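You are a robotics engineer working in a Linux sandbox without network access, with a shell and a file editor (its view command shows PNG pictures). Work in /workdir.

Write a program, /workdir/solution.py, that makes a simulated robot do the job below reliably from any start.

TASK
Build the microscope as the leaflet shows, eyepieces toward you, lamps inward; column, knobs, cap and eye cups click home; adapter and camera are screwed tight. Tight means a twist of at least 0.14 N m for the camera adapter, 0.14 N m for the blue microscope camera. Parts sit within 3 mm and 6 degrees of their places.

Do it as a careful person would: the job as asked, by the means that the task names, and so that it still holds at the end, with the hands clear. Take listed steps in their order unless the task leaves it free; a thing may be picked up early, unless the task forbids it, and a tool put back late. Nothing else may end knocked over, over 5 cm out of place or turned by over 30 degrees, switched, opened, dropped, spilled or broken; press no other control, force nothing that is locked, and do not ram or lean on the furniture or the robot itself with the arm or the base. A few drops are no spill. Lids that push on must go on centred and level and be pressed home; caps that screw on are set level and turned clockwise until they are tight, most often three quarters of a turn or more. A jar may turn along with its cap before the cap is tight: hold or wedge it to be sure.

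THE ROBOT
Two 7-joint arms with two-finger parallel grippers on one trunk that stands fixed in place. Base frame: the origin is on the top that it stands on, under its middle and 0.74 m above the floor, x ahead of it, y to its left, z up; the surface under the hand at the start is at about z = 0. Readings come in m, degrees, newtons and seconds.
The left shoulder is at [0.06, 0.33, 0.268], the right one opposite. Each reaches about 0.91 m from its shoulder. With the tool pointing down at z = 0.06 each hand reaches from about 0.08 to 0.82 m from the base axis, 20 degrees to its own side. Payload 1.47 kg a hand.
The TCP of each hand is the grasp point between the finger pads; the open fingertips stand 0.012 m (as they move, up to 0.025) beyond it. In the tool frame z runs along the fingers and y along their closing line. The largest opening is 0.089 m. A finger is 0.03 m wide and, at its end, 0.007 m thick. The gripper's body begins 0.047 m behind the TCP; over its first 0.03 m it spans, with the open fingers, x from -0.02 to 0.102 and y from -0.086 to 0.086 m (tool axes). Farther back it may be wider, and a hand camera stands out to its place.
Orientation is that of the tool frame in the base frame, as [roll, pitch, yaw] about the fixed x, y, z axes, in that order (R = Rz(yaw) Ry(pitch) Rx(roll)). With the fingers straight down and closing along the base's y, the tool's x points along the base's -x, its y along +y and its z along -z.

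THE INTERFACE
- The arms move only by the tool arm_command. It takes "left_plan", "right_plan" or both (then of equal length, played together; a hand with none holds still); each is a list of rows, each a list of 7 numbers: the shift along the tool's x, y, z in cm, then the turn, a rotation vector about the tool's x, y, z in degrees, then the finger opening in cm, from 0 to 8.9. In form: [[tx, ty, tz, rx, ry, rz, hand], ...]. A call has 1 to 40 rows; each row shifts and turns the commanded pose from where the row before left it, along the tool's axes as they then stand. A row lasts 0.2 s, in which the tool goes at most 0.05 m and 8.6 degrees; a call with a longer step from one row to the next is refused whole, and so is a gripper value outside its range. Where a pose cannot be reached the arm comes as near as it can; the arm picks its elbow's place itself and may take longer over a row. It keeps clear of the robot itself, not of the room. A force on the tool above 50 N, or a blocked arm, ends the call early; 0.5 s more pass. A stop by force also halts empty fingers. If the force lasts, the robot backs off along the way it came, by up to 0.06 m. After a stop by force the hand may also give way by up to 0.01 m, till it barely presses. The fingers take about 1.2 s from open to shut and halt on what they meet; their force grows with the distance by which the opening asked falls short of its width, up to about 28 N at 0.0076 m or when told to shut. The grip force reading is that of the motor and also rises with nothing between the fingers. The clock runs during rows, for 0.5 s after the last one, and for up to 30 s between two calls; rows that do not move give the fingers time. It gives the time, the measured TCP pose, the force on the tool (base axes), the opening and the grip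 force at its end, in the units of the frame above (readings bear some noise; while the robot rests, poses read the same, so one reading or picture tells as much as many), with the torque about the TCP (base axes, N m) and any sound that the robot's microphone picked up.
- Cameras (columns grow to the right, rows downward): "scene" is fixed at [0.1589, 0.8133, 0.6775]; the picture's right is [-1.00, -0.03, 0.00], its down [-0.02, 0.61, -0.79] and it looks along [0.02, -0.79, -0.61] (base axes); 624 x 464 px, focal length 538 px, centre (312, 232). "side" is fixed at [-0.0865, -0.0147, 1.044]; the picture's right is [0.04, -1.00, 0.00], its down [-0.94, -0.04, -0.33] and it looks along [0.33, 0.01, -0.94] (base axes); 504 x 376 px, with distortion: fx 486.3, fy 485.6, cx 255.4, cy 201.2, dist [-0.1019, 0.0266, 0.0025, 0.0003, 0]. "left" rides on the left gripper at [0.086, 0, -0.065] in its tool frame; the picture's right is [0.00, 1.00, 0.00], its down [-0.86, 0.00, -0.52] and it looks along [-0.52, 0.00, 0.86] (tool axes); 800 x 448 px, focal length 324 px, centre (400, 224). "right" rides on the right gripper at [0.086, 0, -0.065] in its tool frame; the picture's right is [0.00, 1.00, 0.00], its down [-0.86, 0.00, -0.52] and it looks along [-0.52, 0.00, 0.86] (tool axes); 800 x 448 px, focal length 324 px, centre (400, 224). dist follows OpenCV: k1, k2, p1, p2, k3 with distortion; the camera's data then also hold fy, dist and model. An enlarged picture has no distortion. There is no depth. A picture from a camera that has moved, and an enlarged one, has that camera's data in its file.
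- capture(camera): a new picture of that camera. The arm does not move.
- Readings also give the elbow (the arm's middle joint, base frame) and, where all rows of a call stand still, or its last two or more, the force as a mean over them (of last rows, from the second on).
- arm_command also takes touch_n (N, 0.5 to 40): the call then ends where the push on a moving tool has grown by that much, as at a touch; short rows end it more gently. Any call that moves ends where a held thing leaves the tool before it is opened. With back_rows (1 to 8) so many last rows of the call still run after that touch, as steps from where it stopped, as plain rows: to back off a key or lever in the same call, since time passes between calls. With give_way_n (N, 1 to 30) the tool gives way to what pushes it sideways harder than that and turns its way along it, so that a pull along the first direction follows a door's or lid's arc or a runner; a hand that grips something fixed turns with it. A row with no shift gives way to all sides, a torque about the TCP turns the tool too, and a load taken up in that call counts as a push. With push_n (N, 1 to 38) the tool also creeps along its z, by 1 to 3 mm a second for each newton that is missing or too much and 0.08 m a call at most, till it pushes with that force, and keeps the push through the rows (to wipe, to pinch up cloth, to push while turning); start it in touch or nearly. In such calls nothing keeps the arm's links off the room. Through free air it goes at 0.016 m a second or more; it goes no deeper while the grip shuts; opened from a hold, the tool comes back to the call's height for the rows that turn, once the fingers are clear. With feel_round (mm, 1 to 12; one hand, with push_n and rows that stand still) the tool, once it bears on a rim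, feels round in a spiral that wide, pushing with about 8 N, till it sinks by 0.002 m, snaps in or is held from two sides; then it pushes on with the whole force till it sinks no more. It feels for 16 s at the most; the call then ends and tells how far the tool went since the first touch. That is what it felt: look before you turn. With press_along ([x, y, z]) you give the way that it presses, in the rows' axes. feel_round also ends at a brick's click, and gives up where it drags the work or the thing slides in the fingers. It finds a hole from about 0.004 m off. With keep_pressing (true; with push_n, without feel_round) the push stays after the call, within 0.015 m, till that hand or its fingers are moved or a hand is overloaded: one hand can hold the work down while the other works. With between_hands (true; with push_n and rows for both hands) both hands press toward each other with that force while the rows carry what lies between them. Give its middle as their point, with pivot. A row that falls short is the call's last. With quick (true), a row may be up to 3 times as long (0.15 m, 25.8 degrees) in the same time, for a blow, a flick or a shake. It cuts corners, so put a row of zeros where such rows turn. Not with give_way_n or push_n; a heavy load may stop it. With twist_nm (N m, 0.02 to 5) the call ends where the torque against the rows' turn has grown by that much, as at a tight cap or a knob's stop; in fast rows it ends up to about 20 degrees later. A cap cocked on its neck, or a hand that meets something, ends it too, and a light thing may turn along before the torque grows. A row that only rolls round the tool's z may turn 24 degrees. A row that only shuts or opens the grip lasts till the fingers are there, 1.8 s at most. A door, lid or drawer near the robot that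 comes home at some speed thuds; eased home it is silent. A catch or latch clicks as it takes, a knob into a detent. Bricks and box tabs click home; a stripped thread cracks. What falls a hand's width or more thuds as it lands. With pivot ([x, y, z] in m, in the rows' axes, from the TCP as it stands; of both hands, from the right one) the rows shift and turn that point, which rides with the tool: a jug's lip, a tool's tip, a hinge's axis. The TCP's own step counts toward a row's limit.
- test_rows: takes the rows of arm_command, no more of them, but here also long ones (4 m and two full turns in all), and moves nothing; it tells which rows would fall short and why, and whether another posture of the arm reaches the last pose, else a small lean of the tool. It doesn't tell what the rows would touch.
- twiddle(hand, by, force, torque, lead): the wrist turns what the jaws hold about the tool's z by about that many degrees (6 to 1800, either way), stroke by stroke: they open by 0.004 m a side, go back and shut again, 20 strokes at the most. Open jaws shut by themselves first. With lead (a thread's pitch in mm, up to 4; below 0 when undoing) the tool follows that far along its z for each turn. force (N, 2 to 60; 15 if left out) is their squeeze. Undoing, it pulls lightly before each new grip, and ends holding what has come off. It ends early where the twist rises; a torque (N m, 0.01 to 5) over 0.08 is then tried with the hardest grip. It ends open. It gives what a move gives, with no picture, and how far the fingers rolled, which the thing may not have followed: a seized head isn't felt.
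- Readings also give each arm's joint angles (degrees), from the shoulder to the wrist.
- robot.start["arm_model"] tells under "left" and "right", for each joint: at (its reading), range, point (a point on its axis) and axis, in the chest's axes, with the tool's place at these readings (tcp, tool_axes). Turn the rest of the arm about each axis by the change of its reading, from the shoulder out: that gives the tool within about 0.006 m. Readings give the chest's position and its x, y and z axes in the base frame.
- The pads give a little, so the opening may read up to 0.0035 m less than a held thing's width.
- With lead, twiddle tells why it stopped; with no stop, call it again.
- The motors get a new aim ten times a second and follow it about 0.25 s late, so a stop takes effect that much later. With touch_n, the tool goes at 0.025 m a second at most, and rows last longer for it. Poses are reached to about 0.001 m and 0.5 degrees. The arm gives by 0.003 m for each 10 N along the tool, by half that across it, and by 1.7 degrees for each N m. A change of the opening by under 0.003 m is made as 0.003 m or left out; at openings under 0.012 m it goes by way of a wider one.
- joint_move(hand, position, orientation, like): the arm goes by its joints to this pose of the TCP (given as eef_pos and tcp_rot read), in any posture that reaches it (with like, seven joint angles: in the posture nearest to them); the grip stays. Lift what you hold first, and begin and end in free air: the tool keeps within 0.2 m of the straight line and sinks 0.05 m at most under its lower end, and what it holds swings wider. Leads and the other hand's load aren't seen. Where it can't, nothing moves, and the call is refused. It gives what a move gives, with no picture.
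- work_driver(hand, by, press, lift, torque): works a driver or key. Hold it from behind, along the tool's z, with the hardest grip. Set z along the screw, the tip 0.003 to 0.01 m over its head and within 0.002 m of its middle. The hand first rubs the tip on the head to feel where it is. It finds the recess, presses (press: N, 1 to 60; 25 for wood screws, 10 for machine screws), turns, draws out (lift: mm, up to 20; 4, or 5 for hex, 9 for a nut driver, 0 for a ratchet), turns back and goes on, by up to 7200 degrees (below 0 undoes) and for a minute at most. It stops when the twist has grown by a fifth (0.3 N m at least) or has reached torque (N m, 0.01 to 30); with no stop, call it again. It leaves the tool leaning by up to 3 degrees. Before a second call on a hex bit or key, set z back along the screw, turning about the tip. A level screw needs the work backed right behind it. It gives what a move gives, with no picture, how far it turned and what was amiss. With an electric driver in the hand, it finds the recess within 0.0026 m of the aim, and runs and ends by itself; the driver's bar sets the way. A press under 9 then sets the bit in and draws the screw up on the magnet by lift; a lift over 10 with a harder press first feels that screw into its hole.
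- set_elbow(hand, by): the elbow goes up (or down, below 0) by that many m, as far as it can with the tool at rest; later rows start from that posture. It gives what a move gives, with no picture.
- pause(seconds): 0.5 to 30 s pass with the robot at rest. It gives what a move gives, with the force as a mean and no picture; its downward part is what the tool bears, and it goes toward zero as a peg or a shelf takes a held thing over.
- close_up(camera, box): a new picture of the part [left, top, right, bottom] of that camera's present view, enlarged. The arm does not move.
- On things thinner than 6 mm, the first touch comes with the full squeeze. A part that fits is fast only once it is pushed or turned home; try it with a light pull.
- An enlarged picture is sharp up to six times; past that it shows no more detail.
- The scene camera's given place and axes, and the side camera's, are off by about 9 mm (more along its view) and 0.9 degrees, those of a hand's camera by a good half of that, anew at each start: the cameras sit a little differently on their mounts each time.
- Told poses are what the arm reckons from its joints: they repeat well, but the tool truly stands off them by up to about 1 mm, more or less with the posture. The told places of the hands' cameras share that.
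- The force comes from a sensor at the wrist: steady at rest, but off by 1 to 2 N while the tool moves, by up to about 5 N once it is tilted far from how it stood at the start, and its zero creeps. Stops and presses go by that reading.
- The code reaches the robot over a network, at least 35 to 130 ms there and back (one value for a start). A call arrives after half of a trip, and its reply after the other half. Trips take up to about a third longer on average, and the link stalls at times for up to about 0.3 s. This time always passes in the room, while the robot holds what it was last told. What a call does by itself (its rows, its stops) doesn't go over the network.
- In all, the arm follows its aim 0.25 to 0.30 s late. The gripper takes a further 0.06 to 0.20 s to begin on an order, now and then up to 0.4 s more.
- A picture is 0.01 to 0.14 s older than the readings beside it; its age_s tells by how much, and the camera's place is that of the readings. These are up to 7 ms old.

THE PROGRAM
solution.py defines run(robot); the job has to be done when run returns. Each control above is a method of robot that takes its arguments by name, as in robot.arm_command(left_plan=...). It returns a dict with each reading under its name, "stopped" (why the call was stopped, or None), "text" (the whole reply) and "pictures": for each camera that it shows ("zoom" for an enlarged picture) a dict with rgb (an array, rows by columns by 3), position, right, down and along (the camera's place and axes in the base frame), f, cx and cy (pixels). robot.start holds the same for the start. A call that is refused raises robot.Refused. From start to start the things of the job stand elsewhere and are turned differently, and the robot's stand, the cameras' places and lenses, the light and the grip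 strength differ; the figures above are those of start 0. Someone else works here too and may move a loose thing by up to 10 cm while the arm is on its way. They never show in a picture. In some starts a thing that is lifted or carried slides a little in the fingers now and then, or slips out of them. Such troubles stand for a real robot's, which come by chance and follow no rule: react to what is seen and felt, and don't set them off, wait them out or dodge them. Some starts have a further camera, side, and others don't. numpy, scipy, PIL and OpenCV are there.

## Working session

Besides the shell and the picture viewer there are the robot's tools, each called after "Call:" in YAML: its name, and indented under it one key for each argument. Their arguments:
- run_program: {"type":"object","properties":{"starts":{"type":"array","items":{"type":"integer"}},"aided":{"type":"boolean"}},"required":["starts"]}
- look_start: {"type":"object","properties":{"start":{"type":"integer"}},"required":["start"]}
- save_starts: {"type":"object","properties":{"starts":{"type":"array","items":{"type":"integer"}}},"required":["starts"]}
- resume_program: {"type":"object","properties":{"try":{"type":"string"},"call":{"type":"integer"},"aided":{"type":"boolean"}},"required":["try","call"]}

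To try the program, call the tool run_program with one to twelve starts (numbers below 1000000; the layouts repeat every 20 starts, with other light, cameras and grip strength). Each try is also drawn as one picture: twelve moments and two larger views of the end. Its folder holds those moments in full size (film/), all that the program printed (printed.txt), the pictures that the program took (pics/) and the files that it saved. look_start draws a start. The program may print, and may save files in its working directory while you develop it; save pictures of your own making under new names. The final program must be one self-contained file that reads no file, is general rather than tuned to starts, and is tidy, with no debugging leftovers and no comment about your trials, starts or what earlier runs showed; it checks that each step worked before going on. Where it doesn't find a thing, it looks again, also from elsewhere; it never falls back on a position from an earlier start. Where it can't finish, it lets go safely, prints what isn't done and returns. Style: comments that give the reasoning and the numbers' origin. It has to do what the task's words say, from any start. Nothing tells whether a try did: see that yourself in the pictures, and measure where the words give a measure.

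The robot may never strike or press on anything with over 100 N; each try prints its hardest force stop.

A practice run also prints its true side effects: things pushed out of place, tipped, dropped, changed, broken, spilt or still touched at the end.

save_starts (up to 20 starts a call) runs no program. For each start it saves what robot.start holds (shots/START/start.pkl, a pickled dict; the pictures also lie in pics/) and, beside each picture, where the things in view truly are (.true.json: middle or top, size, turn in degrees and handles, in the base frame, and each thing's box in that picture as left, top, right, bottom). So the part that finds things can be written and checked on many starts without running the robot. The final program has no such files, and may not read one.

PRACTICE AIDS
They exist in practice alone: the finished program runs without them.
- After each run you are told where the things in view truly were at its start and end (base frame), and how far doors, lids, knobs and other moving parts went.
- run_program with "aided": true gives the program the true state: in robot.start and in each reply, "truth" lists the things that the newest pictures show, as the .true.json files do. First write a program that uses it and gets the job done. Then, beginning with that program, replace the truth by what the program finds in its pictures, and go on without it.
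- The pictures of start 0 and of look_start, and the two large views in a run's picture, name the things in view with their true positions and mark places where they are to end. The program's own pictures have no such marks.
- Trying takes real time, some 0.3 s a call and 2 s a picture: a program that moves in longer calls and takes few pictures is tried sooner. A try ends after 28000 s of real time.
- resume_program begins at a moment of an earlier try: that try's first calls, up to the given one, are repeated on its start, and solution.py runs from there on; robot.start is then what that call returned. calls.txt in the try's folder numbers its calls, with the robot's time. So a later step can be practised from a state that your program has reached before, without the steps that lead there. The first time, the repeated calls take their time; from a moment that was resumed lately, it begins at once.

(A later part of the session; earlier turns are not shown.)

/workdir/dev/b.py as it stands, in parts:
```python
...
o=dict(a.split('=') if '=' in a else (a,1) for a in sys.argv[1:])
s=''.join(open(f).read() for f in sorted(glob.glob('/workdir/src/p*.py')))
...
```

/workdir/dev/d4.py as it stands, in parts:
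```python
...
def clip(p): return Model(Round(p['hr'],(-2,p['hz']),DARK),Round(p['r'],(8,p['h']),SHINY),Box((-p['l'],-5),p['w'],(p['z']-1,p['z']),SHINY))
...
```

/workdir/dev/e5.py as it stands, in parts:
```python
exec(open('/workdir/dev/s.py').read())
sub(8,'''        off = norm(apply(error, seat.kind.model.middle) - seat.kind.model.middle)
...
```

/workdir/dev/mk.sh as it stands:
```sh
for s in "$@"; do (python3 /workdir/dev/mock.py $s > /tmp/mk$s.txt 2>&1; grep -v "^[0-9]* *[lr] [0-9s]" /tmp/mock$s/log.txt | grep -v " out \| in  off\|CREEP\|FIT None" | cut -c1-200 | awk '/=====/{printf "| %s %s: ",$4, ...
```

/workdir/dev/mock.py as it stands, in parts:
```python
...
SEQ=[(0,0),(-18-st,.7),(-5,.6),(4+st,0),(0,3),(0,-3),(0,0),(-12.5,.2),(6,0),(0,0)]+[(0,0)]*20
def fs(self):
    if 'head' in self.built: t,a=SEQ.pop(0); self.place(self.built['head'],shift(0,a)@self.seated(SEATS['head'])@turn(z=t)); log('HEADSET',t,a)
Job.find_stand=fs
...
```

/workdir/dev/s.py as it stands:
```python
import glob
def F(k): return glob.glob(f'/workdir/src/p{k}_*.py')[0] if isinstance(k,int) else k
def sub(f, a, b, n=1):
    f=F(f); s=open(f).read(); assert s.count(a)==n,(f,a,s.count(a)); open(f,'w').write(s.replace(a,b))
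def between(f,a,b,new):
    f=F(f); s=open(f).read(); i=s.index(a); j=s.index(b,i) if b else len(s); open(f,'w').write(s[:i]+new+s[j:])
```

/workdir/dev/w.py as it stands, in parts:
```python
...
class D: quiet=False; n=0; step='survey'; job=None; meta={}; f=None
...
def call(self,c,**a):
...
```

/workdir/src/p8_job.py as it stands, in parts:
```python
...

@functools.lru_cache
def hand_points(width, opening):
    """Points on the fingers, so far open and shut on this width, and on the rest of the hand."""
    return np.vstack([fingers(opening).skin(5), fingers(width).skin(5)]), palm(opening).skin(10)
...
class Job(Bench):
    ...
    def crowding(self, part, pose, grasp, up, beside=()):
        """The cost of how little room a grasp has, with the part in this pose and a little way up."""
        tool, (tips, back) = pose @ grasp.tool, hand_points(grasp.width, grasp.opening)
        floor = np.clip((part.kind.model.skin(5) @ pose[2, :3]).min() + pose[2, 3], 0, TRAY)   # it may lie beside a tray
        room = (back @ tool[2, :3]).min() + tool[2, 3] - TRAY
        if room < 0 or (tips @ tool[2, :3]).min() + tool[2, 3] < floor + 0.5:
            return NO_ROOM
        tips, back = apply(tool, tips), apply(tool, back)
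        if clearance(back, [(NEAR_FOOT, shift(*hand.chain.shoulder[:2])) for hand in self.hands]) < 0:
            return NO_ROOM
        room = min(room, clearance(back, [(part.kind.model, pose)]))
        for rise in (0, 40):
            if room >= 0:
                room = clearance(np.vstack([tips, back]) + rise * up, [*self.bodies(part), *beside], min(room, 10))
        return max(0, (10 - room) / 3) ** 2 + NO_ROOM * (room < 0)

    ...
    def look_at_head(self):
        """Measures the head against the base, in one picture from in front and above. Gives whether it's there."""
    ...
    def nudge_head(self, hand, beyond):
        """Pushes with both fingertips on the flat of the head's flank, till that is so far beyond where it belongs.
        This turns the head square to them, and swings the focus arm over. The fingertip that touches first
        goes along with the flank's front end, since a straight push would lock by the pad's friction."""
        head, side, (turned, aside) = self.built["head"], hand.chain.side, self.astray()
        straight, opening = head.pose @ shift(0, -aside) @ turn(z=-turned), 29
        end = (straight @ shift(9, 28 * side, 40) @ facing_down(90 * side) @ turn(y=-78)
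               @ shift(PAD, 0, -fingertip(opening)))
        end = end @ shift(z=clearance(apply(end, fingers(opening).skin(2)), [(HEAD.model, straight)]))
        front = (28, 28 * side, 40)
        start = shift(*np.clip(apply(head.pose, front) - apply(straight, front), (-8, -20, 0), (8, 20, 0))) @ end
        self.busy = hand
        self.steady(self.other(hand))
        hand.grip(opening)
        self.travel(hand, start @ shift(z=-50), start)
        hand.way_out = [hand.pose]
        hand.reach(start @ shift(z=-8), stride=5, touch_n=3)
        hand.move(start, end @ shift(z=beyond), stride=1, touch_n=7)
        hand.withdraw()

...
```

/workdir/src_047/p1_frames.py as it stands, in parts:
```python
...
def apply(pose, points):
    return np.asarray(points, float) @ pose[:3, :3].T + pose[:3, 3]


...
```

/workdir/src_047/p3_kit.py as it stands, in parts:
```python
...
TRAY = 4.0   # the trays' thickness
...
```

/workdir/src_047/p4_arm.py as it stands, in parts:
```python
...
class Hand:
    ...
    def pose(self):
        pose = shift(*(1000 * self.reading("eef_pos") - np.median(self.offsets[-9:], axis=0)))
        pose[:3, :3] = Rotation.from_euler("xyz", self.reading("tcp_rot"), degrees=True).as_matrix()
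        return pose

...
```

```bash
cd /workdir; awk '$1>=338 && $1<=384' /tmp/mock0/log.txt | sed 's/F \[[^]]*\] M \[[^]]*\]//' | cut -c1-150; echo; awk '$1>=341 && $1<=349' /tmp/mock8/log.txt | sed 's/F \[[^]]*\] M \[[^]]*\]//' | cut -c1-150;  awk '$1>=469' /tmp/mock0/log.txt | sed 's/F \[[^]]*\] M \[[^]]*\]//' | cut -c1-150; grep -n "class Model" -A12 src/p2_shapes.py; sed -n 180,235p src/p2_shapes.py
```

```text
338    r 5  t846 p [279.2  90.1 348.7] y180  w54.0   S[0 0 0] 
338 FIT None [ 0.  0. -0.  0. -0.  0.] head 0.0 -0.0
338 HEADSET -18 0.7
339    l 3 {'keep_pressing': True, 'push_n': 16.401219466856727} t847 p [374.  107.6 173. ] y90  w20.0 q [  0  -2   0 153  83  77  30]  
340    r 1  t849 p [279.2  90.1 348.7] y180  w29.0   S[0 0 0] 
341    r swing  t852 p [269.9  35.4 348.7] y55  w29.0 q [ 25 -12  10 119  47  86 -33] S[0 0 0] 
342    r swing  t856 p [260.6 -19.3 282.6] y-86  w29.0 q [  6 -47  20 170 103  75  57] S[0 0 0] 
343    r 7  t858 p [260.6 -19.3 162.6] y-86  w29.0   S[0 0 0] 
344    r 11 {'touch_n': 3} t861 p [260.7  21.8 153.9] y-86  w29.0   S[0 0 0] 
345    r 24 {'touch_n': 7} t867 p [268.7  38.7 151.7] y-86  w29.0   S[0 0 0] 
346    r 4  t869 p [260.6 -19.3 162.6] y-86  w29.0   S[0 0 0] 
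346 HEADSET -5 0.6
347    l 3 {'keep_pressing': True, 'push_n': 16.401219466856727} t870 p [374.  107.6 173. ] y90  w20.0 q [  0  -2   0 153  83  77  30]  
348    r 1  t872 p [260.6 -19.3 162.6] y-86  w29.0   S[0 0 0] 
349    r swing  t875 p [266.3 -14.4 162.6] y-86  w29.0 q [ 27 -12   0 169 110  68  22] S[0 0 0] 
350    r 11 {'touch_n': 3} t878 p [266.4  26.6 153.9] y-86  w29.0   S[0 0 0] 
351    r 16 {'touch_n': 7} t883 p [268.9  39.6 151.5] y-86  w29.0   S[0 0 0] 
352    r 4  t884 p [266.3 -14.4 162.6] y-86  w29.0   S[0 0 0] 
352 HEADSET 4 0
353    l 1  t886 p [374.  107.6 173. ] y90  w40.0    
354    l 4  t887 p [373.  160.7 187.3] y90  w40.0    
355    r 1  t889 p [266.3 -14.4 162.6] y-86  w40.0    
356    r swing  t892 p [373.   19.3 187.3] y-90  w40.0 q [ 25   0   0 148 103  64  33]  
357    r 14 {'touch_n': 4} t896 p [374.   72.4 173. ] y-90  w40.0    
358    r 1  t897 p [374.   72.4 173. ] y-90  w20.0    
359    r 3 {'keep_pressing': True, 'push_n': 16.401219466856727} t899 p [374.   72.4 173. ] y-90  w20.0 q [ 33   7   0 142 112  60  30]  
360    l 1  t900 p [373.  160.7 187.3] y90  w29.0   S[0 0 0] 
361    l swing  t903 p [266.8 194.6 162.6] y86  w29.0 q [-27 -12   0 168  61  89  20] S[0 0 0] 
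362    l 11 {'touch_n': 3} t907 p [266.9 153.5 153.9] y86  w29.0   S[0 0 0] 
363    l 16 {'touch_n': 7} t911 p [269.  141.4 151.7] y86  w29.0   S[0 0 0] 
364    l 4  t913 p [266.8 194.6 162.6] y86  w29.0   S[0 0 0] 
364 HEADSET 0 3
365    r 3 {'keep_pressing': True, 'push_n': 16.401219466856727} t914 p [374.   72.4 173. ] y-90  w20.0 q [ 33   7   0 142 112  60  30]  
366    l 1  t915 p [266.8 194.6 162.6] y86  w29.0   S[0 0 0] 
367    l swing  t919 p [268.8 195.7 162.6] y86  w29.0 q [-27 -11   0 168  61  89  20] S[0 0 0] 
368    l 11 {'touch_n': 3} t922 p [268.9 154.6 153.9] y86  w29.0   S[0 0 0] 
369    l 14 {'touch_n': 7} t926 p [269.  142.8 152. ] y86  w29.0   S[0 0 0] 
370    l 4  t928 p [268.8 195.7 162.6] y86  w29.0   S[0 0 0] 
370 HEADSET 0 -3
371    r 1  t929 p [374.   72.4 173. ] y-90  w40.0    
372    r 4  t931 p [373.   19.3 187.3] y-90  w40.0    
373    l 1  t932 p [268.8 195.7 162.6] y86  w40.0    
374    l swing  t935 p [373.  160.7 187.3] y90  w40.0 q [-11  -4   0 152  73  83  31]  
375    l 14 {'touch_n': 4} t939 p [374.  107.6 173. ] y90  w40.0    
376    l 1  t940 p [374.  107.6 173. ] y90  w20.0    
377    l 3 {'keep_pressing': True, 'push_n': 16.401219466856727} t942 p [374.  107.6 173. ] y90  w20.0 q [  0  -2   0 153  83  77  30]  
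378    r 1  t943 p [373.   19.3 187.3] y-90  w29.0   S[0 0 0] 
379    r swing  t947 p [268.8 -15.7 162.6] y-86  w29.0 q [ 26 -12   0 168 110  69  22] S[0 0 0] 
380    r 11 {'touch_n': 3} t950 p [268.9  25.4 153.9] y-86  w29.0   S[0 0 0] 
381    r 14 {'touch_n': 7} t954 p [269.   37.2 152. ] y-86  w29.0   S[0 0 0] 
382    r 4  t955 p [268.8 -15.7 162.6] y-86  w29.0   S[0 0 0] 
382 HEADSET 0 0
382 ===== 15 left eyepiece real 79
382 CHOSE right lean 24/19 w 30 yaw 30 to -27 8.2s
383    r 1  t957 p [268.8 -15.7 162.6] y-86  w44.0   S[0 0 0] 
384    r swing  t960 p [237.5 -79.5 162.6] y-7  w44.0 q [ 11  -9  10 148  49  79  14] S[0 0 0] 

341    r 5  t857 p [279.2  90.1 348.7] y180  w54.0   S[0 0 0] 
341 FIT None [ 0.  0. -0.  0. -0.  0.] head 0.0 0.0
341 HEADSET -26 0.7
342    l 3 {'keep_pressing': True, 'push_n': 16.401219466856727} t859 p [374.  107.6 173. ] y90  w20.0 q [  0  -2   0 153  83  77  30]  
343    r 1  t860 p [279.2  90.1 348.7] y180  w29.0   S[0 0 0] 
344    r swing  t864 p [269.9  34.3 348.7] y55  w29.0 q [ 25 -12  10 119  47  87 -32] S[0 0 0] 
345    r swing  t867 p [260.5 -21.4 282.6] y-86  w29.0 q [  5 -47  20 171 103  76  57] S[0 0 0] 
346    r 7  t869 p [260.5 -21.4 162.6] y-86  w29.0   S[0 0 0] 
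347    r 11 {'touch_n': 3} t873 p [260.6  19.6 153.8] y-86  w29.0   S[0 0 0] 
348    r 25 {'touch_n': 7} t879 p [268.7  38.7 151.7] y-86  w29.0   S[0 0 0] 
349    r 5  t881 p [260.5 -21.4 162.6] y-86  w29.0   S[0 0 0] 
349 HEADSET -5 0.6
469    l 4  t1171 p [373.  160.7 187.3] y90  w40.0    
469 HEADSET -12.5 0.2
470    l 1  t1172 p [373.  160.7 187.3] y90  w40.0    
471    l swing  t1176 p [373.  160.7 187.3] y90  w40.0 q [-11  -4   0 152  73  83  31]  
472    l 14 {'touch_n': 4} t1180 p [374.  107.6 173. ] y90  w40.0    
473    l 1  t1181 p [374.  107.6 173. ] y90  w20.0    
474    l 3 {'keep_pressing': True, 'push_n': 16.401219466856727} t1182 p [374.  107.6 173. ] y90  w20.0 q [  0  -2   0 153  83  77  30]  
475    r 1  t1184 p [145.8  58.9 316.9] y0  w29.0   S[0 0 0] 
476    r swing  t1187 p [ 430. -360.  520.] y0  w29.0 q [ -5  -9   0  77   0 112  -5] S[0 0 0] 
477    r 7  t1189 p [ 430. -360.  400.] y0  w29.0   S[0 0 0] 
478    r swing  t1193 p [262.1 -17.9 162.6] y-86  w29.0 q [ 26 -13   0 170 110  69  22] S[0 0 0] 
479    r 11 {'touch_n': 3} t1196 p [262.2  23.2 153.9] y-86  w29.0   S[0 0 0] 
480    r 22 {'touch_n': 7} t1202 p [268.9  38.6 151.7] y-86  w29.0   S[0 0 0] 
481    r 4  t1203 p [262.1 -17.9 162.6] y-86  w29.0   S[0 0 0] 
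482    l 1  t1205 p [374.  107.6 173. ] y90  w40.0    
483    l 4  t1206 p [373.  160.7 187.3] y90  w40.0    
483 HEADSET 6 0
484    r 1  t1208 p [262.1 -17.9 162.6] y-86  w40.0    
485    r swing  t1211 p [373.   19.3 187.3] y-90  w40.0 q [ 25   0   0 148 103  64  33]  
486    r 14 {'touch_n': 4} t1215 p [374.   72.4 173. ] y-90  w40.0    
487    r 1  t1216 p [374.   72.4 173. ] y-90  w20.0    
488    r 3 {'keep_pressing': True, 'push_n': 16.401219466856727} t1218 p [374.   72.4 173. ] y-90  w20.0 q [ 33   7   0 142 112  60  30]  
489    l 1  t1219 p [373.  160.7 187.3] y90  w29.0   S[0 0 0] 
490    l swing  t1222 p [265.7 195.5 162.6] y86  w29.0 q [-27 -12   0 168  60  89  20] S[0 0 0] 
491    l 11 {'touch_n': 3} t1226 p [265.9 154.4 153.9] y86  w29.0   S[0 0 0] 
492    l 17 {'touch_n': 7} t1230 p [269.  141.4 151.7] y86  w29.0   S[0 0 0] 
493    l 4  t1232 p [265.7 195.5 162.6] y86  w29.0   S[0 0 0] 
494    r 1  t1233 p [374.   72.4 173. ] y-90  w40.0    
495    r 4  t1235 p [373.   19.3 187.3] y-90  w40.0    
495 HEADSET 0 0
496    l swing  t1238 p [300. 620. 350.] y50  w29.0 q [-50 -20   0 117   0  83   0]  
497    r swing  t1242 p [ 430. -360.  400.] y0  w40.0 q [ -5 -19   0 108   0  91  -5]  
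497 PRINT done ['snap', 'snap', 'snap', 'snap', 'snap', 'snap'] []
497 PRINT 1241.799999999999 497
149:class Model:
150-    """Shapes that belong together. All points are given in the model's own frame."""
151-
152-    def __init__(self, *shapes):
153-        self.shapes = shapes
154-        self.solids = [shape for shape in shapes if shape.solid]
155-        if self.solids:
156-            skin = self.skin(8)
157-            self.middle = (skin.min(0) + skin.max(0)) / 2
158-            self.radius = norm(skin - self.middle).max()
159-
160-    def skin(self, spacing):
161-        """Points all over it, and one inside each of its shapes."""
        seen = ~self.hides(eye, on_face)
        return points[seen], ways[seen]

    def distance(self, points):
        return np.min([shape.distance(apply(shape.back, points)) for shape in self.solids], axis=0)


def clearance(points, bodies, least=20.0):
    """The least distance from these points to any of these (model, pose) pairs, up to `least`."""
    points = np.asarray(points)
    squares = np.einsum("ij,ij->i", points, points)
    for model, pose in bodies:
        middle = apply(pose, model.middle)
        near = points[squares - points @ (2 * middle) + middle @ middle < max(0, model.radius + least) ** 2]
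        if len(near):
            least = min(least, model.distance((near - pose[:3, 3]) @ pose[:3, :3]).min())
    return least


# ----------------------------------------------------------------------------------------
# The gripper, in the tool frame. Sizes are from the robot's data and from close-ups.
# ----------------------------------------------------------------------------------------

WIDE_OPEN = 88.9
PAD = 15.5   # half a finger's width
# The hand's camera as it is told: right along the tool's y, looking 31 degrees off its z.
MOUNT = shift(86.2, 0, -65) @ turn(y=-31.16) @ turn(z=90)


def tool_behind(picture):
    """The tool's pose, from where a hand camera's picture is told to have been taken."""
    camera = shift(*(1000 * np.array(picture["position"])))
    camera[:3, :3] = Rotation.from_matrix(np.c_[picture["right"], picture["down"], picture["along"]]).as_matrix()
    return camera @ inv(MOUNT)


def fingertip(opening):
    """How far the tips stand beyond the TCP. Each finger swings on a link 55 mm long, which
    stands 35.5 mm outward and 42 mm forward when the hand is wide open."""
    return 10.4 + np.sqrt(55 ** 2 - (35.465 - (WIDE_OPEN - opening) / 2) ** 2) - 42.04


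def fingers(opening):
    tip, pad = fingertip(opening), opening / 2
    return Model(*[Box(2 * PAD, (pad, pad + thick), (tip - back, tip - front), at=turn(z=side))
                   for side in (0, 180) for thick, front, back in ((7, 0, 17), (14, 17, 50))])


def palm(opening):
    """All of the hand that lies behind its fingers."""
    links = [Box(36, (max(opening / 2 - 5, 0), opening / 2 + 41), (-95, fingertip(opening) - 50), at=turn(z=side))
             for side in (0, 180)]
    return Model(*links,
                 Box(40, 110, (-77, -47)), Box(76, 110, (-200, -77)), Box((-56, -20), 44, (-125, -79)),
                 Box((66, 104), 44, (-95, -54)), Box((38, 80), 16, (-130, -80)))   # camera and its rod
```

```bash
cd /workdir; cat > /tmp/e3.py <<'EOF'
exec(open('/workdir/dev/s.py').read())
sub(8,"(-8, -20, 0), (8, 20, 0))) @ end","(-6, -20, 0), (6, 20, 0))) @ end")
sub(8,'''        front = (28, 28 * side, 40)
''','''        front = (28, 28 * side, 40)   # the arm folds no tighter than to start 6 mm back
''')
sub(2,'''    def skin(self, spacing):
        """Points all over it''','''    @functools.lru_cache
    def skin(self, spacing):
        """Points all over it''')
sub(8,'''        floor = np.clip((part.kind.model.skin(5) @ pose[2, :3]).min() + pose[2, 3], 0, TRAY)   # it may lie beside a tray
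''','''        floor = np.clip(apply(pose, part.kind.model.skin(5))[:, 2].min(), 0, TRAY)   # it may lie beside a tray
''')
m=open('/workdir/dev/mock.py').read()
m=m.replace("if 'head' in self.built: t,a=SEQ","if 'head' in self.built: self.look_at_head(); t,a=SEQ")
open('/workdir/dev/mock.py','w').write(m)
EOF
python3 /tmp/e3.py; awk 'length>120{print FILENAME": "FNR}' src/*; grep -n "skin(" src/* | grep -E "\] *[-+*]?=[^=]|skin\([0-9]*\) *[-+*]=" | head; python3 dev/b.py; (time bash dev/mk.sh 0 3 > /tmp/mkall.txt 2>&1) 2>/tmp/mktime.txt & cat dev/b.py; ls dev; grep -n "def call\|_call\|t0" dev/*.py | grep -i "dbg\|wrap\|log" | head
```

```text
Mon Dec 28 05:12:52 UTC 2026
"""build the dev solution: b.py [orbit] [until=N] [resume=runs/xxx/state_3.pkl]"""
import sys,glob,base64,pickle,py_compile,os
o=dict(a.split('=') if '=' in a else (a,1) for a in sys.argv[1:])
s=''.join(open(f).read() for f in sorted(glob.glob('/workdir/src/p*.py')))
r=base64.b64encode(open(o['resume'],'rb').read()).decode() if 'resume' in o else None
if r: S=pickle.load(open(o['resume'],'rb')); print('resume call',S['n'],'clock',S['clock']); print([l for l in open(os.path.dirname(o['resume'])+'/calls.txt') if l.startswith('%d '%S['n'])])
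s+=open('/workdir/dev/w.py').read()+f"\nRESUME={r!r}\nORBIT={'orbit' in o}\nUNTIL={o.get('until',99)}\n"
if 'extra' in o: s+=open(o['extra']).read()
open('/workdir/solution.py','w').write(s); py_compile.compile('/workdir/solution.py',doraise=True); os.system('date')
a.txt
b.py
b.sh
b.txt
d1.py
d2.py
d3.py
d4.py
dims.py
drop.py
e1.py
e2.py
e3.py
e4.py
e5.py
elb.py
ev.py
ins.py
k10.py
k11.py
k12.py
k13.py
k14.py
k15.py
k16.py
k17.py
k2.py
k3.py
k4.py
k5.py
k6.py
k7.py
k8.py
k9.py
kin.py
lg.sh
lib0.py
m1.py
m2.py
m3.py
m4.py
m5.py
m6.py
m7.py
m8.py
mc.py
meas.py
mk.sh
mock.py
mont.py
off.py
s.py
t.py
t1.py
t2.py
t3.py
t4.py
t5.py
t6.py
t7.py
t8.py
t_bones.py
t_cal.py
t_cal2.py
t_cal3.py
t_cal4.py
t_cal5.py
t_cap.py
t_find.py
t_head.py
t_hold.py
t_lamp.py
t_sock.py
t_stat.py
t_stuck.py
t_sw.py
t_w.py
v.py
w.py
x0.py
x1.py
x2.py
x3.py
x4.py
x5.py
x6.py
x7.py
x8.py
x9.py
dev/drop.py:11:            used.append(part); D.step=kind.name; log('=====',kind.name,'real %.0f'%(time.time()-t0)); J.barred.clear()
dev/w.py:124:            D.step=seat.name; save(J,i); log('=====',i,seat.name,'real %.0f'%(time.time()-t0)); J.do(seat)
dev/x3.py:34:            log(h,'swung %d %d %s %.1f'%(a,b,v,time.process_time()-t0),up(goal,b))
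```

```bash
cd /workdir; sed -n 1,50p dev/w.py | cut -c1-220; sed -n 108,140p dev/w.py | cut -c1-200; grep -h "=====" runs/041_start13/log.txt | tail -8;  grep -h "=====" runs/041_start2/log.txt | tail -2; sleep 60; cat /tmp/mktime.txt
```

```text
# ---- dev wrapper ----
import pickle, time, base64, traceback
np.set_printoptions(suppress=True,linewidth=250,precision=1)
class D: quiet=False; n=0; step='survey'; job=None; meta={}; f=None
def log(*a):
    if D.f is None: D.f=open('log.txt','w')
    print(D.n,*a,file=D.f,flush=True)
KINDS={k.name:k for k in KIT}
_call=Link.call
def call(self,c,**a):
    try: r=_call(self,c,**a)
    except Failure as e: D.n+=1; log('REFUSED',str(e)[:200]); raise
    D.n+=1
    if c in('capture','close_up'): return r
    ex=[x.replace('hand out of reach, approached as far as the arm can','OOR')[:130] for x in r['text'].split('\n') if x and not x.startswith(('clock','left_','right_','chest','left joints allow','right joints allow','he
    ex=['TOUCH' if 'force on the tool changed' in x else x for x in ex]
    ex=[x.replace('hardest press','HP')[:40] if x.startswith('hardest press') else x for x in ex if not x.startswith('stops so far')]
    if c=='joint_move' and (r['stopped'] or np.abs(wrap(np.array(r[a['hand']+'_joint angles'])-a['like'])).max()>4): ex.append('LIKE %s'%np.round(a['like']))
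    for h in D.job.hands if [x for x in ex if x[:2]!='HP'] or not D.quiet else ():
        if a.get('hand')==h.name or h.name+'_plan' in a:
            o={k:v for k,v in a.items() if not k.endswith('_plan') and k not in('hand','position','orientation','like','press_along')}
            log('  ',h.name[0],'swing' if c=='joint_move' else len(a.get(h.name+'_plan',[])),o or '','t%.0f'%r['clock'],'p',h.pose[:3,3],'y%.0f'%heading(h.pose),'F',h.force,'M',r[h.name+'_moment'],'w%.1f'%h.width,'q' if 
    return r
Link.call=call
_look=Hand.look
def look(self,points=None):
    s=_look(self,points); s.n=D.n; J=D.job
    D.meta[D.n]=dict(step=D.step,hand=self.name,width=self.width,mount=self.mount,zoom=self.zoom,held=self.part and (self.part.kind.name,self.hold),things=[(t.kind.name,t.pose) for t in J.things if t.pose is not None],fi
    return s
Hand.look=look
_measure=Bench.measure; _refine=refine
def refine(*a,**k):
    r=_refine(*a,**k); D.mets.append(r[1]); return r
D.mets=[]
def measure(self,thing,shots,frame,spread,*a,**k):
    p=thing.pose; D.mets=[]; ok=_measure(self,thing,shots,frame,spread,*a,**k)
    log('SEE',thing.kind.name,[s.n for s in shots],ok,'met',np.round(D.mets,2).tolist(),'moved',untwist(inv(frame)@thing.pose@inv(p)@frame),'at',untwist(thing.pose))
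    for s in shots: D.meta.get(s.n,{'fits':[]})['fits'].append((thing.kind.name,thing.pose))
    return ok
Bench.measure=measure
_ch=Job.check_hold
def check_hold(self,hand,shot=None):
    shot=shot or hand.look(apply(hand.pose@hand.hold,hand.part.kind.model.skin(10)))
    p=hand.hold; D.mets=[]; r=_ch(self,hand,shot); log('HOLD',shot.n,np.round(D.mets,2).tolist(),'moved',untwist(hand.hold@inv(p))); D.meta[shot.n]['fits'].append((hand.part.kind.name,shot.tool@hand.hold)); return r
Job.check_hold=check_hold
_si=Job.slide_in
def slide_in(self,hand,home,*a):
    log('   in  off',(inv(home)@hand.pose@hand.hold)[:3,3])
    for h,m in zip(J.hands,S.get('idle',[None,None])): h.idle=m
    for h,m in zip(J.hands,S.get('zoom',[1,1])): h.zoom=m
    for t,p in zip(J.things,S.get('laid',[t.pose for t in J.things])): t.laid=p
    J.square_up()
    log('resumed at clock',S['clock'],robot.start['clock']); return J
def begin(robot):
    if RESUME: return restore(robot,pickle.loads(base64.b64decode(RESUME)))
    D.static={k:v for k,v in robot.start.items() if k not in('pictures','text','truth')}; D.static['pictures']={h:{k:robot.start['pictures'][h][k] for k in('f','cx','cy')} for h in('left','right')}
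    J=D.job=Job(robot); J.survey(); return J
def run(robot):
    t0=time.time()
    try:
        J=begin(robot)
        if ORBIT: save(J,0); return orbit(J)
        for i,seat in enumerate(STEPS[:UNTIL]):
            if seat.name in J.built: continue
            D.step=seat.name; save(J,i); log('=====',i,seat.name,'real %.0f'%(time.time()-t0)); J.do(seat)
        save(J,'end'); J.clear_hands(); print('done',J.link.sounds,J.doubts)
    except Exception as e:
        log(traceback.format_exc()); print('FAILED',D.step,repr(e)[:200])
    finally:
        pickle.dump(D.meta,open('meta.pkl','wb'))
def orbit(J):
    for h,c,kinds in((J.hands[0],(300,310),(ARM,COLUMN,SPACER,CAP,CLIP,PLATE)),(J.hands[1],(300,-170),(HEAD,OBJECTIVE,CAMERA,ADAPTER,LAMP,EYEPIECE,CUP,KNOB))):
        J.park(J.other(h))
        for yaw in(90,30,-30,-90,-150,150):
            eye=np.r_[c+np.array([np.cos(np.radians(yaw)),np.sin(np.radians(yaw))])*(150,190),250]
            for dz in(0,40,80):
                T=shift(*eye)@shift(z=dz)@facing_down(yaw)@shift(-86,0,65); p=h.chain.posture([T])
                if p and p[0]<8 and clearance(apply(T,J.bulk(h)),J.bodies(),25)>=25: break
            else: continue
            try: J.travel(h,T)
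            except Failure as e: log(e); continue
345 ===== 11 objective real 1114
385 ===== 12 head real 1221
417 ===== 13 camera adapter real 1415
483 ===== 14 camera real 2027
566 ===== 15 left eyepiece real 2573
593 ===== 16 right eyepiece real 2703
618 ===== 17 left eye cup real 2842
679 ===== 18 right eye cup real 3261
755 ===== 17 left eye cup real 3350
819 ===== 18 right eye cup real 3584
```

```bash
cd /workdir; python3 - <<'EOF'
w=open('/workdir/dev/w.py').read()
w=w.replace("def call(self,c,**a):\n","def call(self,c,**a):\n    if time.time()-D.t0>LIMIT: raise RuntimeError('out of real time')\n",1).replace("class D: quiet=False;","class D: t0=time.time(); quiet=False;")
open('/workdir/dev/w.py','w').write(w)
b=open('/workdir/dev/b.py').read()
b=b.replace("UNTIL={o.get('until',99)}\\n","UNTIL={o.get('until',99)}\\nLIMIT={o.get('limit',4400)}\\n")
open('/workdir/dev/b.py','w').write(b)
EOF
while [ ! -s /tmp/mktime.txt ]; do sleep 3; done; cat /tmp/mktime.txt; grep -E "PRINT|Error|Trace" /tmp/mkall.txt; n=$(grep "HEADSET -18" /tmp/mock0/log.txt | awk '{print $1}'); awk -v n=$n '$1>=n && $1<=n+34' /tmp/mock0/log.txt | sed 's/F \[[^]]*\] M \[[^]]*\]//' | cut -c1-150; echo; n=$(grep "HEADSET -12.5" /tmp/mock0/log.txt | awk '{print $1}'); awk -v n=$n '$1>=n-3 && $1<=n+16' /tmp/mock0/log.txt | sed 's/F \[[^]]*\] M \[[^]]*\]//' | cut -c1-150; python3 dev/b.py; tail -5 solution.py
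```

```text
real	3m50.123s
user	7m0.677s
sys	0m0.203s
528 PRINT done ['snap', 'snap', 'snap', 'snap', 'snap', 'snap'] []
528 PRINT 1332.0999999999985 528
533 PRINT done ['snap', 'snap', 'snap', 'snap', 'snap', 'snap'] []
533 PRINT 1348.4999999999986 533
340    r swing  t851 p [250.  90. 364.] y180  w54.0 q [  66   -3    0   98    0   85 -114] S[0 0 0] 
340 HEAD 0.0 -0.0 True
340 HEADSET -18 0.7
341    l 3 {'keep_pressing': True, 'push_n': 16.401219466856727} t853 p [374.  107.6 173. ] y90  w20.0 q [  0  -2   0 153  83  77  30]  
342    r 1  t854 p [250.  90. 364.] y180  w29.0   S[0 0 0] 
343    r swing  t857 p [ 430. -360.  440.] y0  w29.0 q [ -5 -17   0  99   0  98  -5] S[0 0 0] 
344    r 4  t859 p [ 430. -360.  400.] y0  w29.0   S[0 0 0] 
345    r swing  t863 p [262.6 -19.3 162.6] y-86  w29.0 q [ 26 -13   0 170 110  69  22] S[0 0 0] 
346    r 11 {'touch_n': 3} t866 p [262.7  21.8 153.9] y-86  w29.0   S[0 0 0] 
347    r 22 {'touch_n': 7} t871 p [268.7  38.7 151.7] y-86  w29.0   S[0 0 0] 
348    r 4  t873 p [262.6 -19.3 162.6] y-86  w29.0   S[0 0 0] 
349    r swing  t877 p [ 430. -360.  400.] y0  w29.0 q [ -5 -19   0 108   0  91  -5] S[0 0 0] 
350    r swing  t880 p [250.  90. 364.] y180  w29.0 q [  66   -3    0   98    0   85 -114] S[0 0 0] 
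350 HEAD -18.0 0.7 True
350 HEADSET -5 0.6
351    l 3 {'keep_pressing': True, 'push_n': 16.401219466856727} t882 p [374.  107.6 173. ] y90  w20.0 q [  0  -2   0 153  83  77  30]  
352    r 1  t883 p [250.  90. 364.] y180  w29.0   S[0 0 0] 
353    r swing  t886 p [ 430. -360.  440.] y0  w29.0 q [ -5 -17   0  99   0  98  -5] S[0 0 0] 
354    r 4  t888 p [ 430. -360.  400.] y0  w29.0   S[0 0 0] 
355    r 4  t890 p [ 430. -360.  440.] y0  w29.0   S[0 0 0] 
356    r swing  t894 p [266.3 -14.4 162.6] y-86  w29.0 q [ 27 -12   0 169 110  68  22] S[0 0 0] 
357    r 11 {'touch_n': 3} t897 p [266.4  26.6 153.9] y-86  w29.0   S[0 0 0] 
358    r 16 {'touch_n': 7} t901 p [268.9  39.6 151.5] y-86  w29.0   S[0 0 0] 
359    r 4  t903 p [266.3 -14.4 162.6] y-86  w29.0   S[0 0 0] 
360    r swing  t906 p [ 430. -360.  440.] y0  w29.0 q [ -5 -17   0  99   0  98  -5] S[0 0 0] 
361    r 4  t908 p [ 430. -360.  400.] y0  w29.0   S[0 0 0] 
362    r 4  t910 p [ 430. -360.  440.] y0  w29.0   S[0 0 0] 
363    r swing  t913 p [250.  90. 364.] y180  w29.0 q [  66   -3    0   98    0   85 -114] S[0 0 0] 
363 HEAD -5.0 0.6 True
363 HEADSET 4 0
364    l 1  t915 p [374.  107.6 173. ] y90  w40.0    
365    l 4  t916 p [373.  160.7 187.3] y90  w40.0    
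366    r 1  t918 p [250.  90. 364.] y180  w40.0    
367    r swing  t921 p [311.5  54.7 364. ] y57  w40.0 q [ 35  -3   0 108  45  87 -33]  
368    r swing  t925 p [373.   19.3 267.3] y-90  w40.0 q [ 26 -13   0 147  97  61  47]  
369    r 5  t927 p [373.   19.3 187.3] y-90  w40.0    
370    r 14 {'touch_n': 4} t930 p [374.   72.4 173. ] y-90  w40.0    
371    r 1  t932 p [374.   72.4 173. ] y-90  w20.0    
372    r 3 {'keep_pressing': True, 'push_n': 16.401219466856727} t933 p [374.   72.4 173. ] y-90  w20.0 q [ 33   7   0 142 112  60  30]  
373    l 1  t934 p [373.  160.7 187.3] y90  w29.0   S[0 0 0] 
374    l swing  t938 p [266.8 194.6 162.6] y86  w29.0 q [-27 -12   0 168  61  89  20] S[0 0 0] 

491    r 5  t1236 p [145.8  58.9 316.9] y0  w48.0   S[0 0 0] 
491 FIT None [0. 0. 0. 0. 0. 0.] head 0.0 -0.0
492    l 1  t1237 p [374.  107.6 173. ] y90  w40.0    
493    l 4  t1239 p [373.  160.7 187.3] y90  w40.0    
494    r swing  t1243 p [250.  90. 364.] y180  w48.0 q [  66   -3    0   98    0   85 -114]  
494 HEAD 0.0 -0.0 True
494 HEADSET -12.5 0.2
495    l 1  t1244 p [373.  160.7 187.3] y90  w40.0    
496    l swing  t1247 p [373.  160.7 187.3] y90  w40.0 q [-11  -4   0 152  73  83  31]  
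497    l 14 {'touch_n': 4} t1251 p [374.  107.6 173. ] y90  w40.0    
498    l 1  t1252 p [374.  107.6 173. ] y90  w20.0    
499    l 3 {'keep_pressing': True, 'push_n': 16.401219466856727} t1254 p [374.  107.6 173. ] y90  w20.0 q [  0  -2   0 153  83  77  30]  
500    r 1  t1255 p [250.  90. 364.] y180  w29.0   S[0 0 0] 
501    r swing  t1259 p [ 430. -360.  440.] y0  w29.0 q [ -5 -17   0  99   0  98  -5] S[0 0 0] 
502    r 4  t1260 p [ 430. -360.  400.] y0  w29.0   S[0 0 0] 
503    r swing  t1264 p [262.8 -17.9 162.6] y-86  w29.0 q [ 26 -13   0 170 110  69  22] S[0 0 0] 
504    r 11 {'touch_n': 3} t1267 p [262.9  23.2 153.9] y-86  w29.0   S[0 0 0] 
505    r 21 {'touch_n': 7} t1272 p [268.9  38.6 151.7] y-86  w29.0   S[0 0 0] 
506    r 4  t1274 p [262.8 -17.9 162.6] y-86  w29.0   S[0 0 0] 
507    l 1  t1275 p [374.  107.6 173. ] y90  w40.0    
508    l 4  t1277 p [373.  160.7 187.3] y90  w40.0    
509    r swing  t1281 p [ 430. -360.  400.] y0  w29.0 q [ -5 -19   0 108   0  91  -5]  
510    r swing  t1284 p [250.  90. 364.] y180  w29.0 q [  66   -3    0   98    0   85 -114]  
510 HEAD -12.5 0.2 True
510 HEADSET 6 0
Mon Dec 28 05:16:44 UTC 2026

RESUME=None
ORBIT=False
UNTIL=99
LIMIT=4400
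```

```bash
cd /workdir; cp -r src src_048
```

```text
(no output)
```

Call:
run_program:
  starts: [45,66,89,111]

```text
start 45: the program ran to its end; ended at 1718 s after 832 calls; force stops 0; side effects: ms column is still touched; picture: runs/048_start45/film.png
truly, at the start (base frame, m): stage plate middle [0.199, 0.257, 0.009], turned -98.0 degrees; stage clip middle [0.203, 0.335, 0.019], turned -90.0 degrees; stage clip middle [0.203, 0.39, 0.019], turned -90.0 degrees; spot lamp middle [0.272, -0.158, 0.045], turned -90.0 degrees; spot lamp middle [0.272, -0.224, 0.045], turned -90.0 degrees; height spacer middle [0.3, 0.232, 0.025], turned -63.0 degrees; focus arm middle [0.34, 0.314, 0.026], turned -90.0 degrees; objective lens middle [0.388, -0.052, 0.03], turned -96.0 degrees; microscope head middle [0.379, -0.178, 0.056], turned -90.0 degrees; eyepiece middle [0.198, -0.148, 0.03], turned -90.0 degrees; eyepiece middle [0.198, -0.214, 0.03], turned -90.0 degrees; microscope column middle [0.37, 0.402, 0.093], turned -90.0 degrees; focus knob middle [0.19, -0.075, 0.021], turned 0.0 degrees; focus knob middle [0.256, -0.065, 0.021], turned 0.0 degrees; column cap middle [0.373, 0.247, 0.011], turned -92.0 degrees; rubber eye cup middle [0.204, -0.28, 0.013], turned -86.0 degrees
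truly, at the end (base frame, m): stage plate middle [0.305, 0.18, 0.026], turned 1.0 degrees; stage clip middle [0.292, 0.117, 0.038], turned -54.0 degrees; stage clip middle [0.291, 0.063, 0.038], turned -126.0 degrees; spot lamp middle [0.257, 0.148, 0.065], turned -90.0 degrees; spot lamp middle [0.256, 0.032, 0.065], turned 90.0 degrees; height spacer middle [0.376, 0.09, 0.071], turned -90.0 degrees; focus arm middle [0.313, 0.09, 0.113], turned -90.0 degrees; objective lens middle [0.263, 0.09, 0.119], turned -97.0 degrees; microscope head middle [0.252, 0.09, 0.173], turned -91.0 degrees; eyepiece middle [0.21, 0.122, 0.217], turned -147.0 degrees; eyepiece middle [0.209, 0.06, 0.217], turned -115.0 degrees; microscope column middle [0.376, 0.09, 0.113], turned -90.0 degrees; focus knob middle [0.346, 0.059, 0.114], turned 180.0 degrees; focus knob middle [0.346, 0.121, 0.114], turned 180.0 degrees; column cap middle [0.376, 0.09, 0.201], turned -90.0 degrees; rubber eye cup middle [0.193, 0.06, 0.24], turned -87.0 degrees
The stage plate: it slipped in the fingers.
The stage plate: the fingers closed to 0 mm instead of 58.
The stage plate: it sits 3.5 mm and 1 degrees off.
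The stage plate: the fingers closed to 0 mm instead of 58.
The stage plate: the fingers closed to 0 mm instead of 58.
The stage plate: the fingers closed to 0 mm instead of 58.
FAILED right eye cup RuntimeError('out of real time')

start 66: the program ran to its end; ended at 1643 s after 788 calls; force stops 0; side effects: ms column is still touched; picture: runs/048_start66/film.png
truly, at the start (base frame, m): stage plate middle [0.204, 0.253, 0.009], turned -83.0 degrees; stage clip middle [0.203, 0.335, 0.019], turned -90.0 degrees; stage clip middle [0.203, 0.39, 0.019], turned -90.0 degrees; spot lamp middle [0.272, -0.158, 0.045], turned -90.0 degrees; spot lamp middle [0.272, -0.224, 0.045], turned -90.0 degrees; height spacer middle [0.295, 0.234, 0.025], turned -81.0 degrees; focus arm middle [0.34, 0.314, 0.026], turned -90.0 degrees; objective lens middle [0.388, -0.069, 0.03], turned -85.0 degrees; microscope head middle [0.379, -0.178, 0.056], turned -90.0 degrees; eyepiece middle [0.198, -0.148, 0.03], turned -90.0 degrees; eyepiece middle [0.198, -0.214, 0.03], turned -90.0 degrees; microscope column middle [0.37, 0.402, 0.093], turned -90.0 degrees; focus knob middle [0.19, -0.075, 0.021], turned 0.0 degrees; focus knob middle [0.256, -0.065, 0.021], turned 0.0 degrees; column cap middle [0.391, 0.241, 0.011], turned -72.0 degrees; rubber eye cup middle [0.211, -0.28, 0.013], turned -101.0 degrees
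truly, at the end (base frame, m): stage plate middle [0.263, 0.09, 0.029], turned -84.0 degrees; stage clip middle [0.292, 0.117, 0.038], turned -55.0 degrees; stage clip middle [0.292, 0.063, 0.038], turned -127.0 degrees; spot lamp middle [0.257, 0.148, 0.065], turned -90.0 degrees; spot lamp middle [0.257, 0.032, 0.065], turned 90.0 degrees; height spacer middle [0.376, 0.09, 0.071], turned 90.0 degrees; focus arm middle [0.313, 0.09, 0.113], turned -90.0 degrees; objective lens middle [0.263, 0.09, 0.119], turned -54.0 degrees; microscope head middle [0.252, 0.091, 0.173], turned -91.0 degrees; eyepiece middle [0.21, 0.122, 0.217], turned -147.0 degrees; eyepiece middle [0.209, 0.06, 0.217], turned -116.0 degrees; microscope column middle [0.376, 0.09, 0.113], turned -90.0 degrees; focus knob middle [0.346, 0.122, 0.114], turned 0.0 degrees; focus knob middle [0.346, 0.059, 0.114], turned 0.0 degrees; column cap middle [0.376, 0.09, 0.201], turned -90.0 degrees; rubber eye cup middle [0.194, 0.061, 0.239], turned -102.0 degrees
The right knob: the hand met something on its way down.
The right knob: the hand met something on its way down.
FAILED right eye cup RuntimeError('out of real time')

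start 89: the program ran to its end; ended at 1586 s after 777 calls; force stops 0; side effects: ms column is still touched; picture: runs/048_start89/film.png
truly, at the start (base frame, m): stage plate middle [0.202, 0.28, 0.009], turned -92.0 degrees; stage clip middle [0.203, 0.335, 0.019], turned -90.0 degrees; stage clip middle [0.203, 0.39, 0.019], turned -90.0 degrees; spot lamp middle [0.272, -0.158, 0.045], turned -90.0 degrees; spot lamp middle [0.272, -0.224, 0.045], turned -90.0 degrees; height spacer middle [0.309, 0.234, 0.025], turned -96.0 degrees; focus arm middle [0.34, 0.314, 0.026], turned -90.0 degrees; objective lens middle [0.382, -0.065, 0.03], turned -92.0 degrees; microscope head middle [0.379, -0.178, 0.056], turned -90.0 degrees; eyepiece middle [0.198, -0.148, 0.03], turned -90.0 degrees; eyepiece middle [0.198, -0.214, 0.03], turned -90.0 degrees; microscope column middle [0.37, 0.402, 0.093], turned -90.0 degrees; focus knob middle [0.19, -0.075, 0.021], turned 0.0 degrees; focus knob middle [0.256, -0.065, 0.021], turned 0.0 degrees; column cap middle [0.393, 0.242, 0.011], turned -101.0 degrees; rubber eye cup middle [0.209, -0.272, 0.013], turned -86.0 degrees
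truly, at the end (base frame, m): stage plate middle [0.263, 0.09, 0.029], turned -92.0 degrees; stage clip middle [0.292, 0.118, 0.038], turned -55.0 degrees; stage clip middle [0.292, 0.063, 0.038], turned -128.0 degrees; spot lamp middle [0.257, 0.149, 0.065], turned -91.0 degrees; spot lamp middle [0.256, 0.033, 0.065], turned 90.0 degrees; height spacer middle [0.376, 0.09, 0.071], turned -91.0 degrees; focus arm middle [0.313, 0.09, 0.113], turned -91.0 degrees; objective lens middle [0.263, 0.091, 0.119], turned -151.0 degrees; microscope head middle [0.251, 0.092, 0.173], turned -90.0 degrees; eyepiece middle [0.209, 0.122, 0.217], turned -148.0 degrees; eyepiece middle [0.209, 0.06, 0.217], turned -113.0 degrees; microscope column middle [0.376, 0.09, 0.113], turned -91.0 degrees; focus knob middle [0.346, 0.122, 0.114], turned 0.0 degrees; focus knob middle [0.346, 0.059, 0.114], turned -1.0 degrees; column cap middle [0.376, 0.09, 0.201], turned -91.0 degrees; rubber eye cup middle [0.194, 0.06, 0.239], turned -88.0 degrees
FAILED right eye cup RuntimeError('out of real time')

start 111: the program ran to its end; ended at 1658 s after 822 calls; force stops 0; side effects: none; picture: runs/048_start111/film.png
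truly, at the start (base frame, m): stage plate middle [0.205, 0.25, 0.009], turned -90.0 degrees; stage clip middle [0.203, 0.335, 0.019], turned -90.0 degrees; stage clip middle [0.203, 0.39, 0.019], turned -90.0 degrees; spot lamp middle [0.272, -0.158, 0.045], turned -90.0 degrees; spot lamp middle [0.272, -0.224, 0.045], turned -90.0 degrees; height spacer middle [0.287, 0.231, 0.025], turned -113.0 degrees; focus arm middle [0.34, 0.314, 0.026], turned -90.0 degrees; objective lens middle [0.382, -0.074, 0.03], turned -90.0 degrees; microscope head middle [0.379, -0.178, 0.056], turned -90.0 degrees; eyepiece middle [0.198, -0.148, 0.03], turned -90.0 degrees; eyepiece middle [0.198, -0.214, 0.03], turned -90.0 degrees; microscope column middle [0.37, 0.402, 0.093], turned -90.0 degrees; focus knob middle [0.19, -0.075, 0.021], turned 0.0 degrees; focus knob middle [0.256, -0.065, 0.021], turned 0.0 degrees; column cap middle [0.35, 0.243, 0.011], turned -102.0 degrees; rubber eye cup middle [0.198, -0.294, 0.013], turned -91.0 degrees
truly, at the end (base frame, m): stage plate middle [0.263, 0.09, 0.029], turned -89.0 degrees; stage clip middle [0.291, 0.117, 0.038], turned -55.0 degrees; stage clip middle [0.291, 0.063, 0.038], turned -126.0 degrees; spot lamp middle [0.257, 0.148, 0.065], turned -90.0 degrees; spot lamp middle [0.256, 0.033, 0.065], turned 90.0 degrees; height spacer middle [0.376, 0.09, 0.071], turned 90.0 degrees; focus arm middle [0.313, 0.09, 0.113], turned -90.0 degrees; objective lens middle [0.263, 0.091, 0.119], turned -61.0 degrees; microscope head middle [0.251, 0.091, 0.173], turned -91.0 degrees; eyepiece middle [0.21, 0.122, 0.217], turned -145.0 degrees; eyepiece middle [0.209, 0.06, 0.217], turned -114.0 degrees; microscope column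 middle [0.375, 0.09, 0.113], turned -90.0 degrees; focus knob middle [0.346, 0.122, 0.114], turned 0.0 degrees; focus knob middle [0.345, 0.059, 0.114], turned 0.0 degrees; column cap middle [0.375, 0.09, 0.201], turned -90.0 degrees; rubber eye cup middle [0.193, 0.06, 0.239], turned -91.0 degrees
The column cap: it isn't where it was seen.
done ['snap', 'snap', 'snap', 'snap', 'snap', 'snap'] []
```

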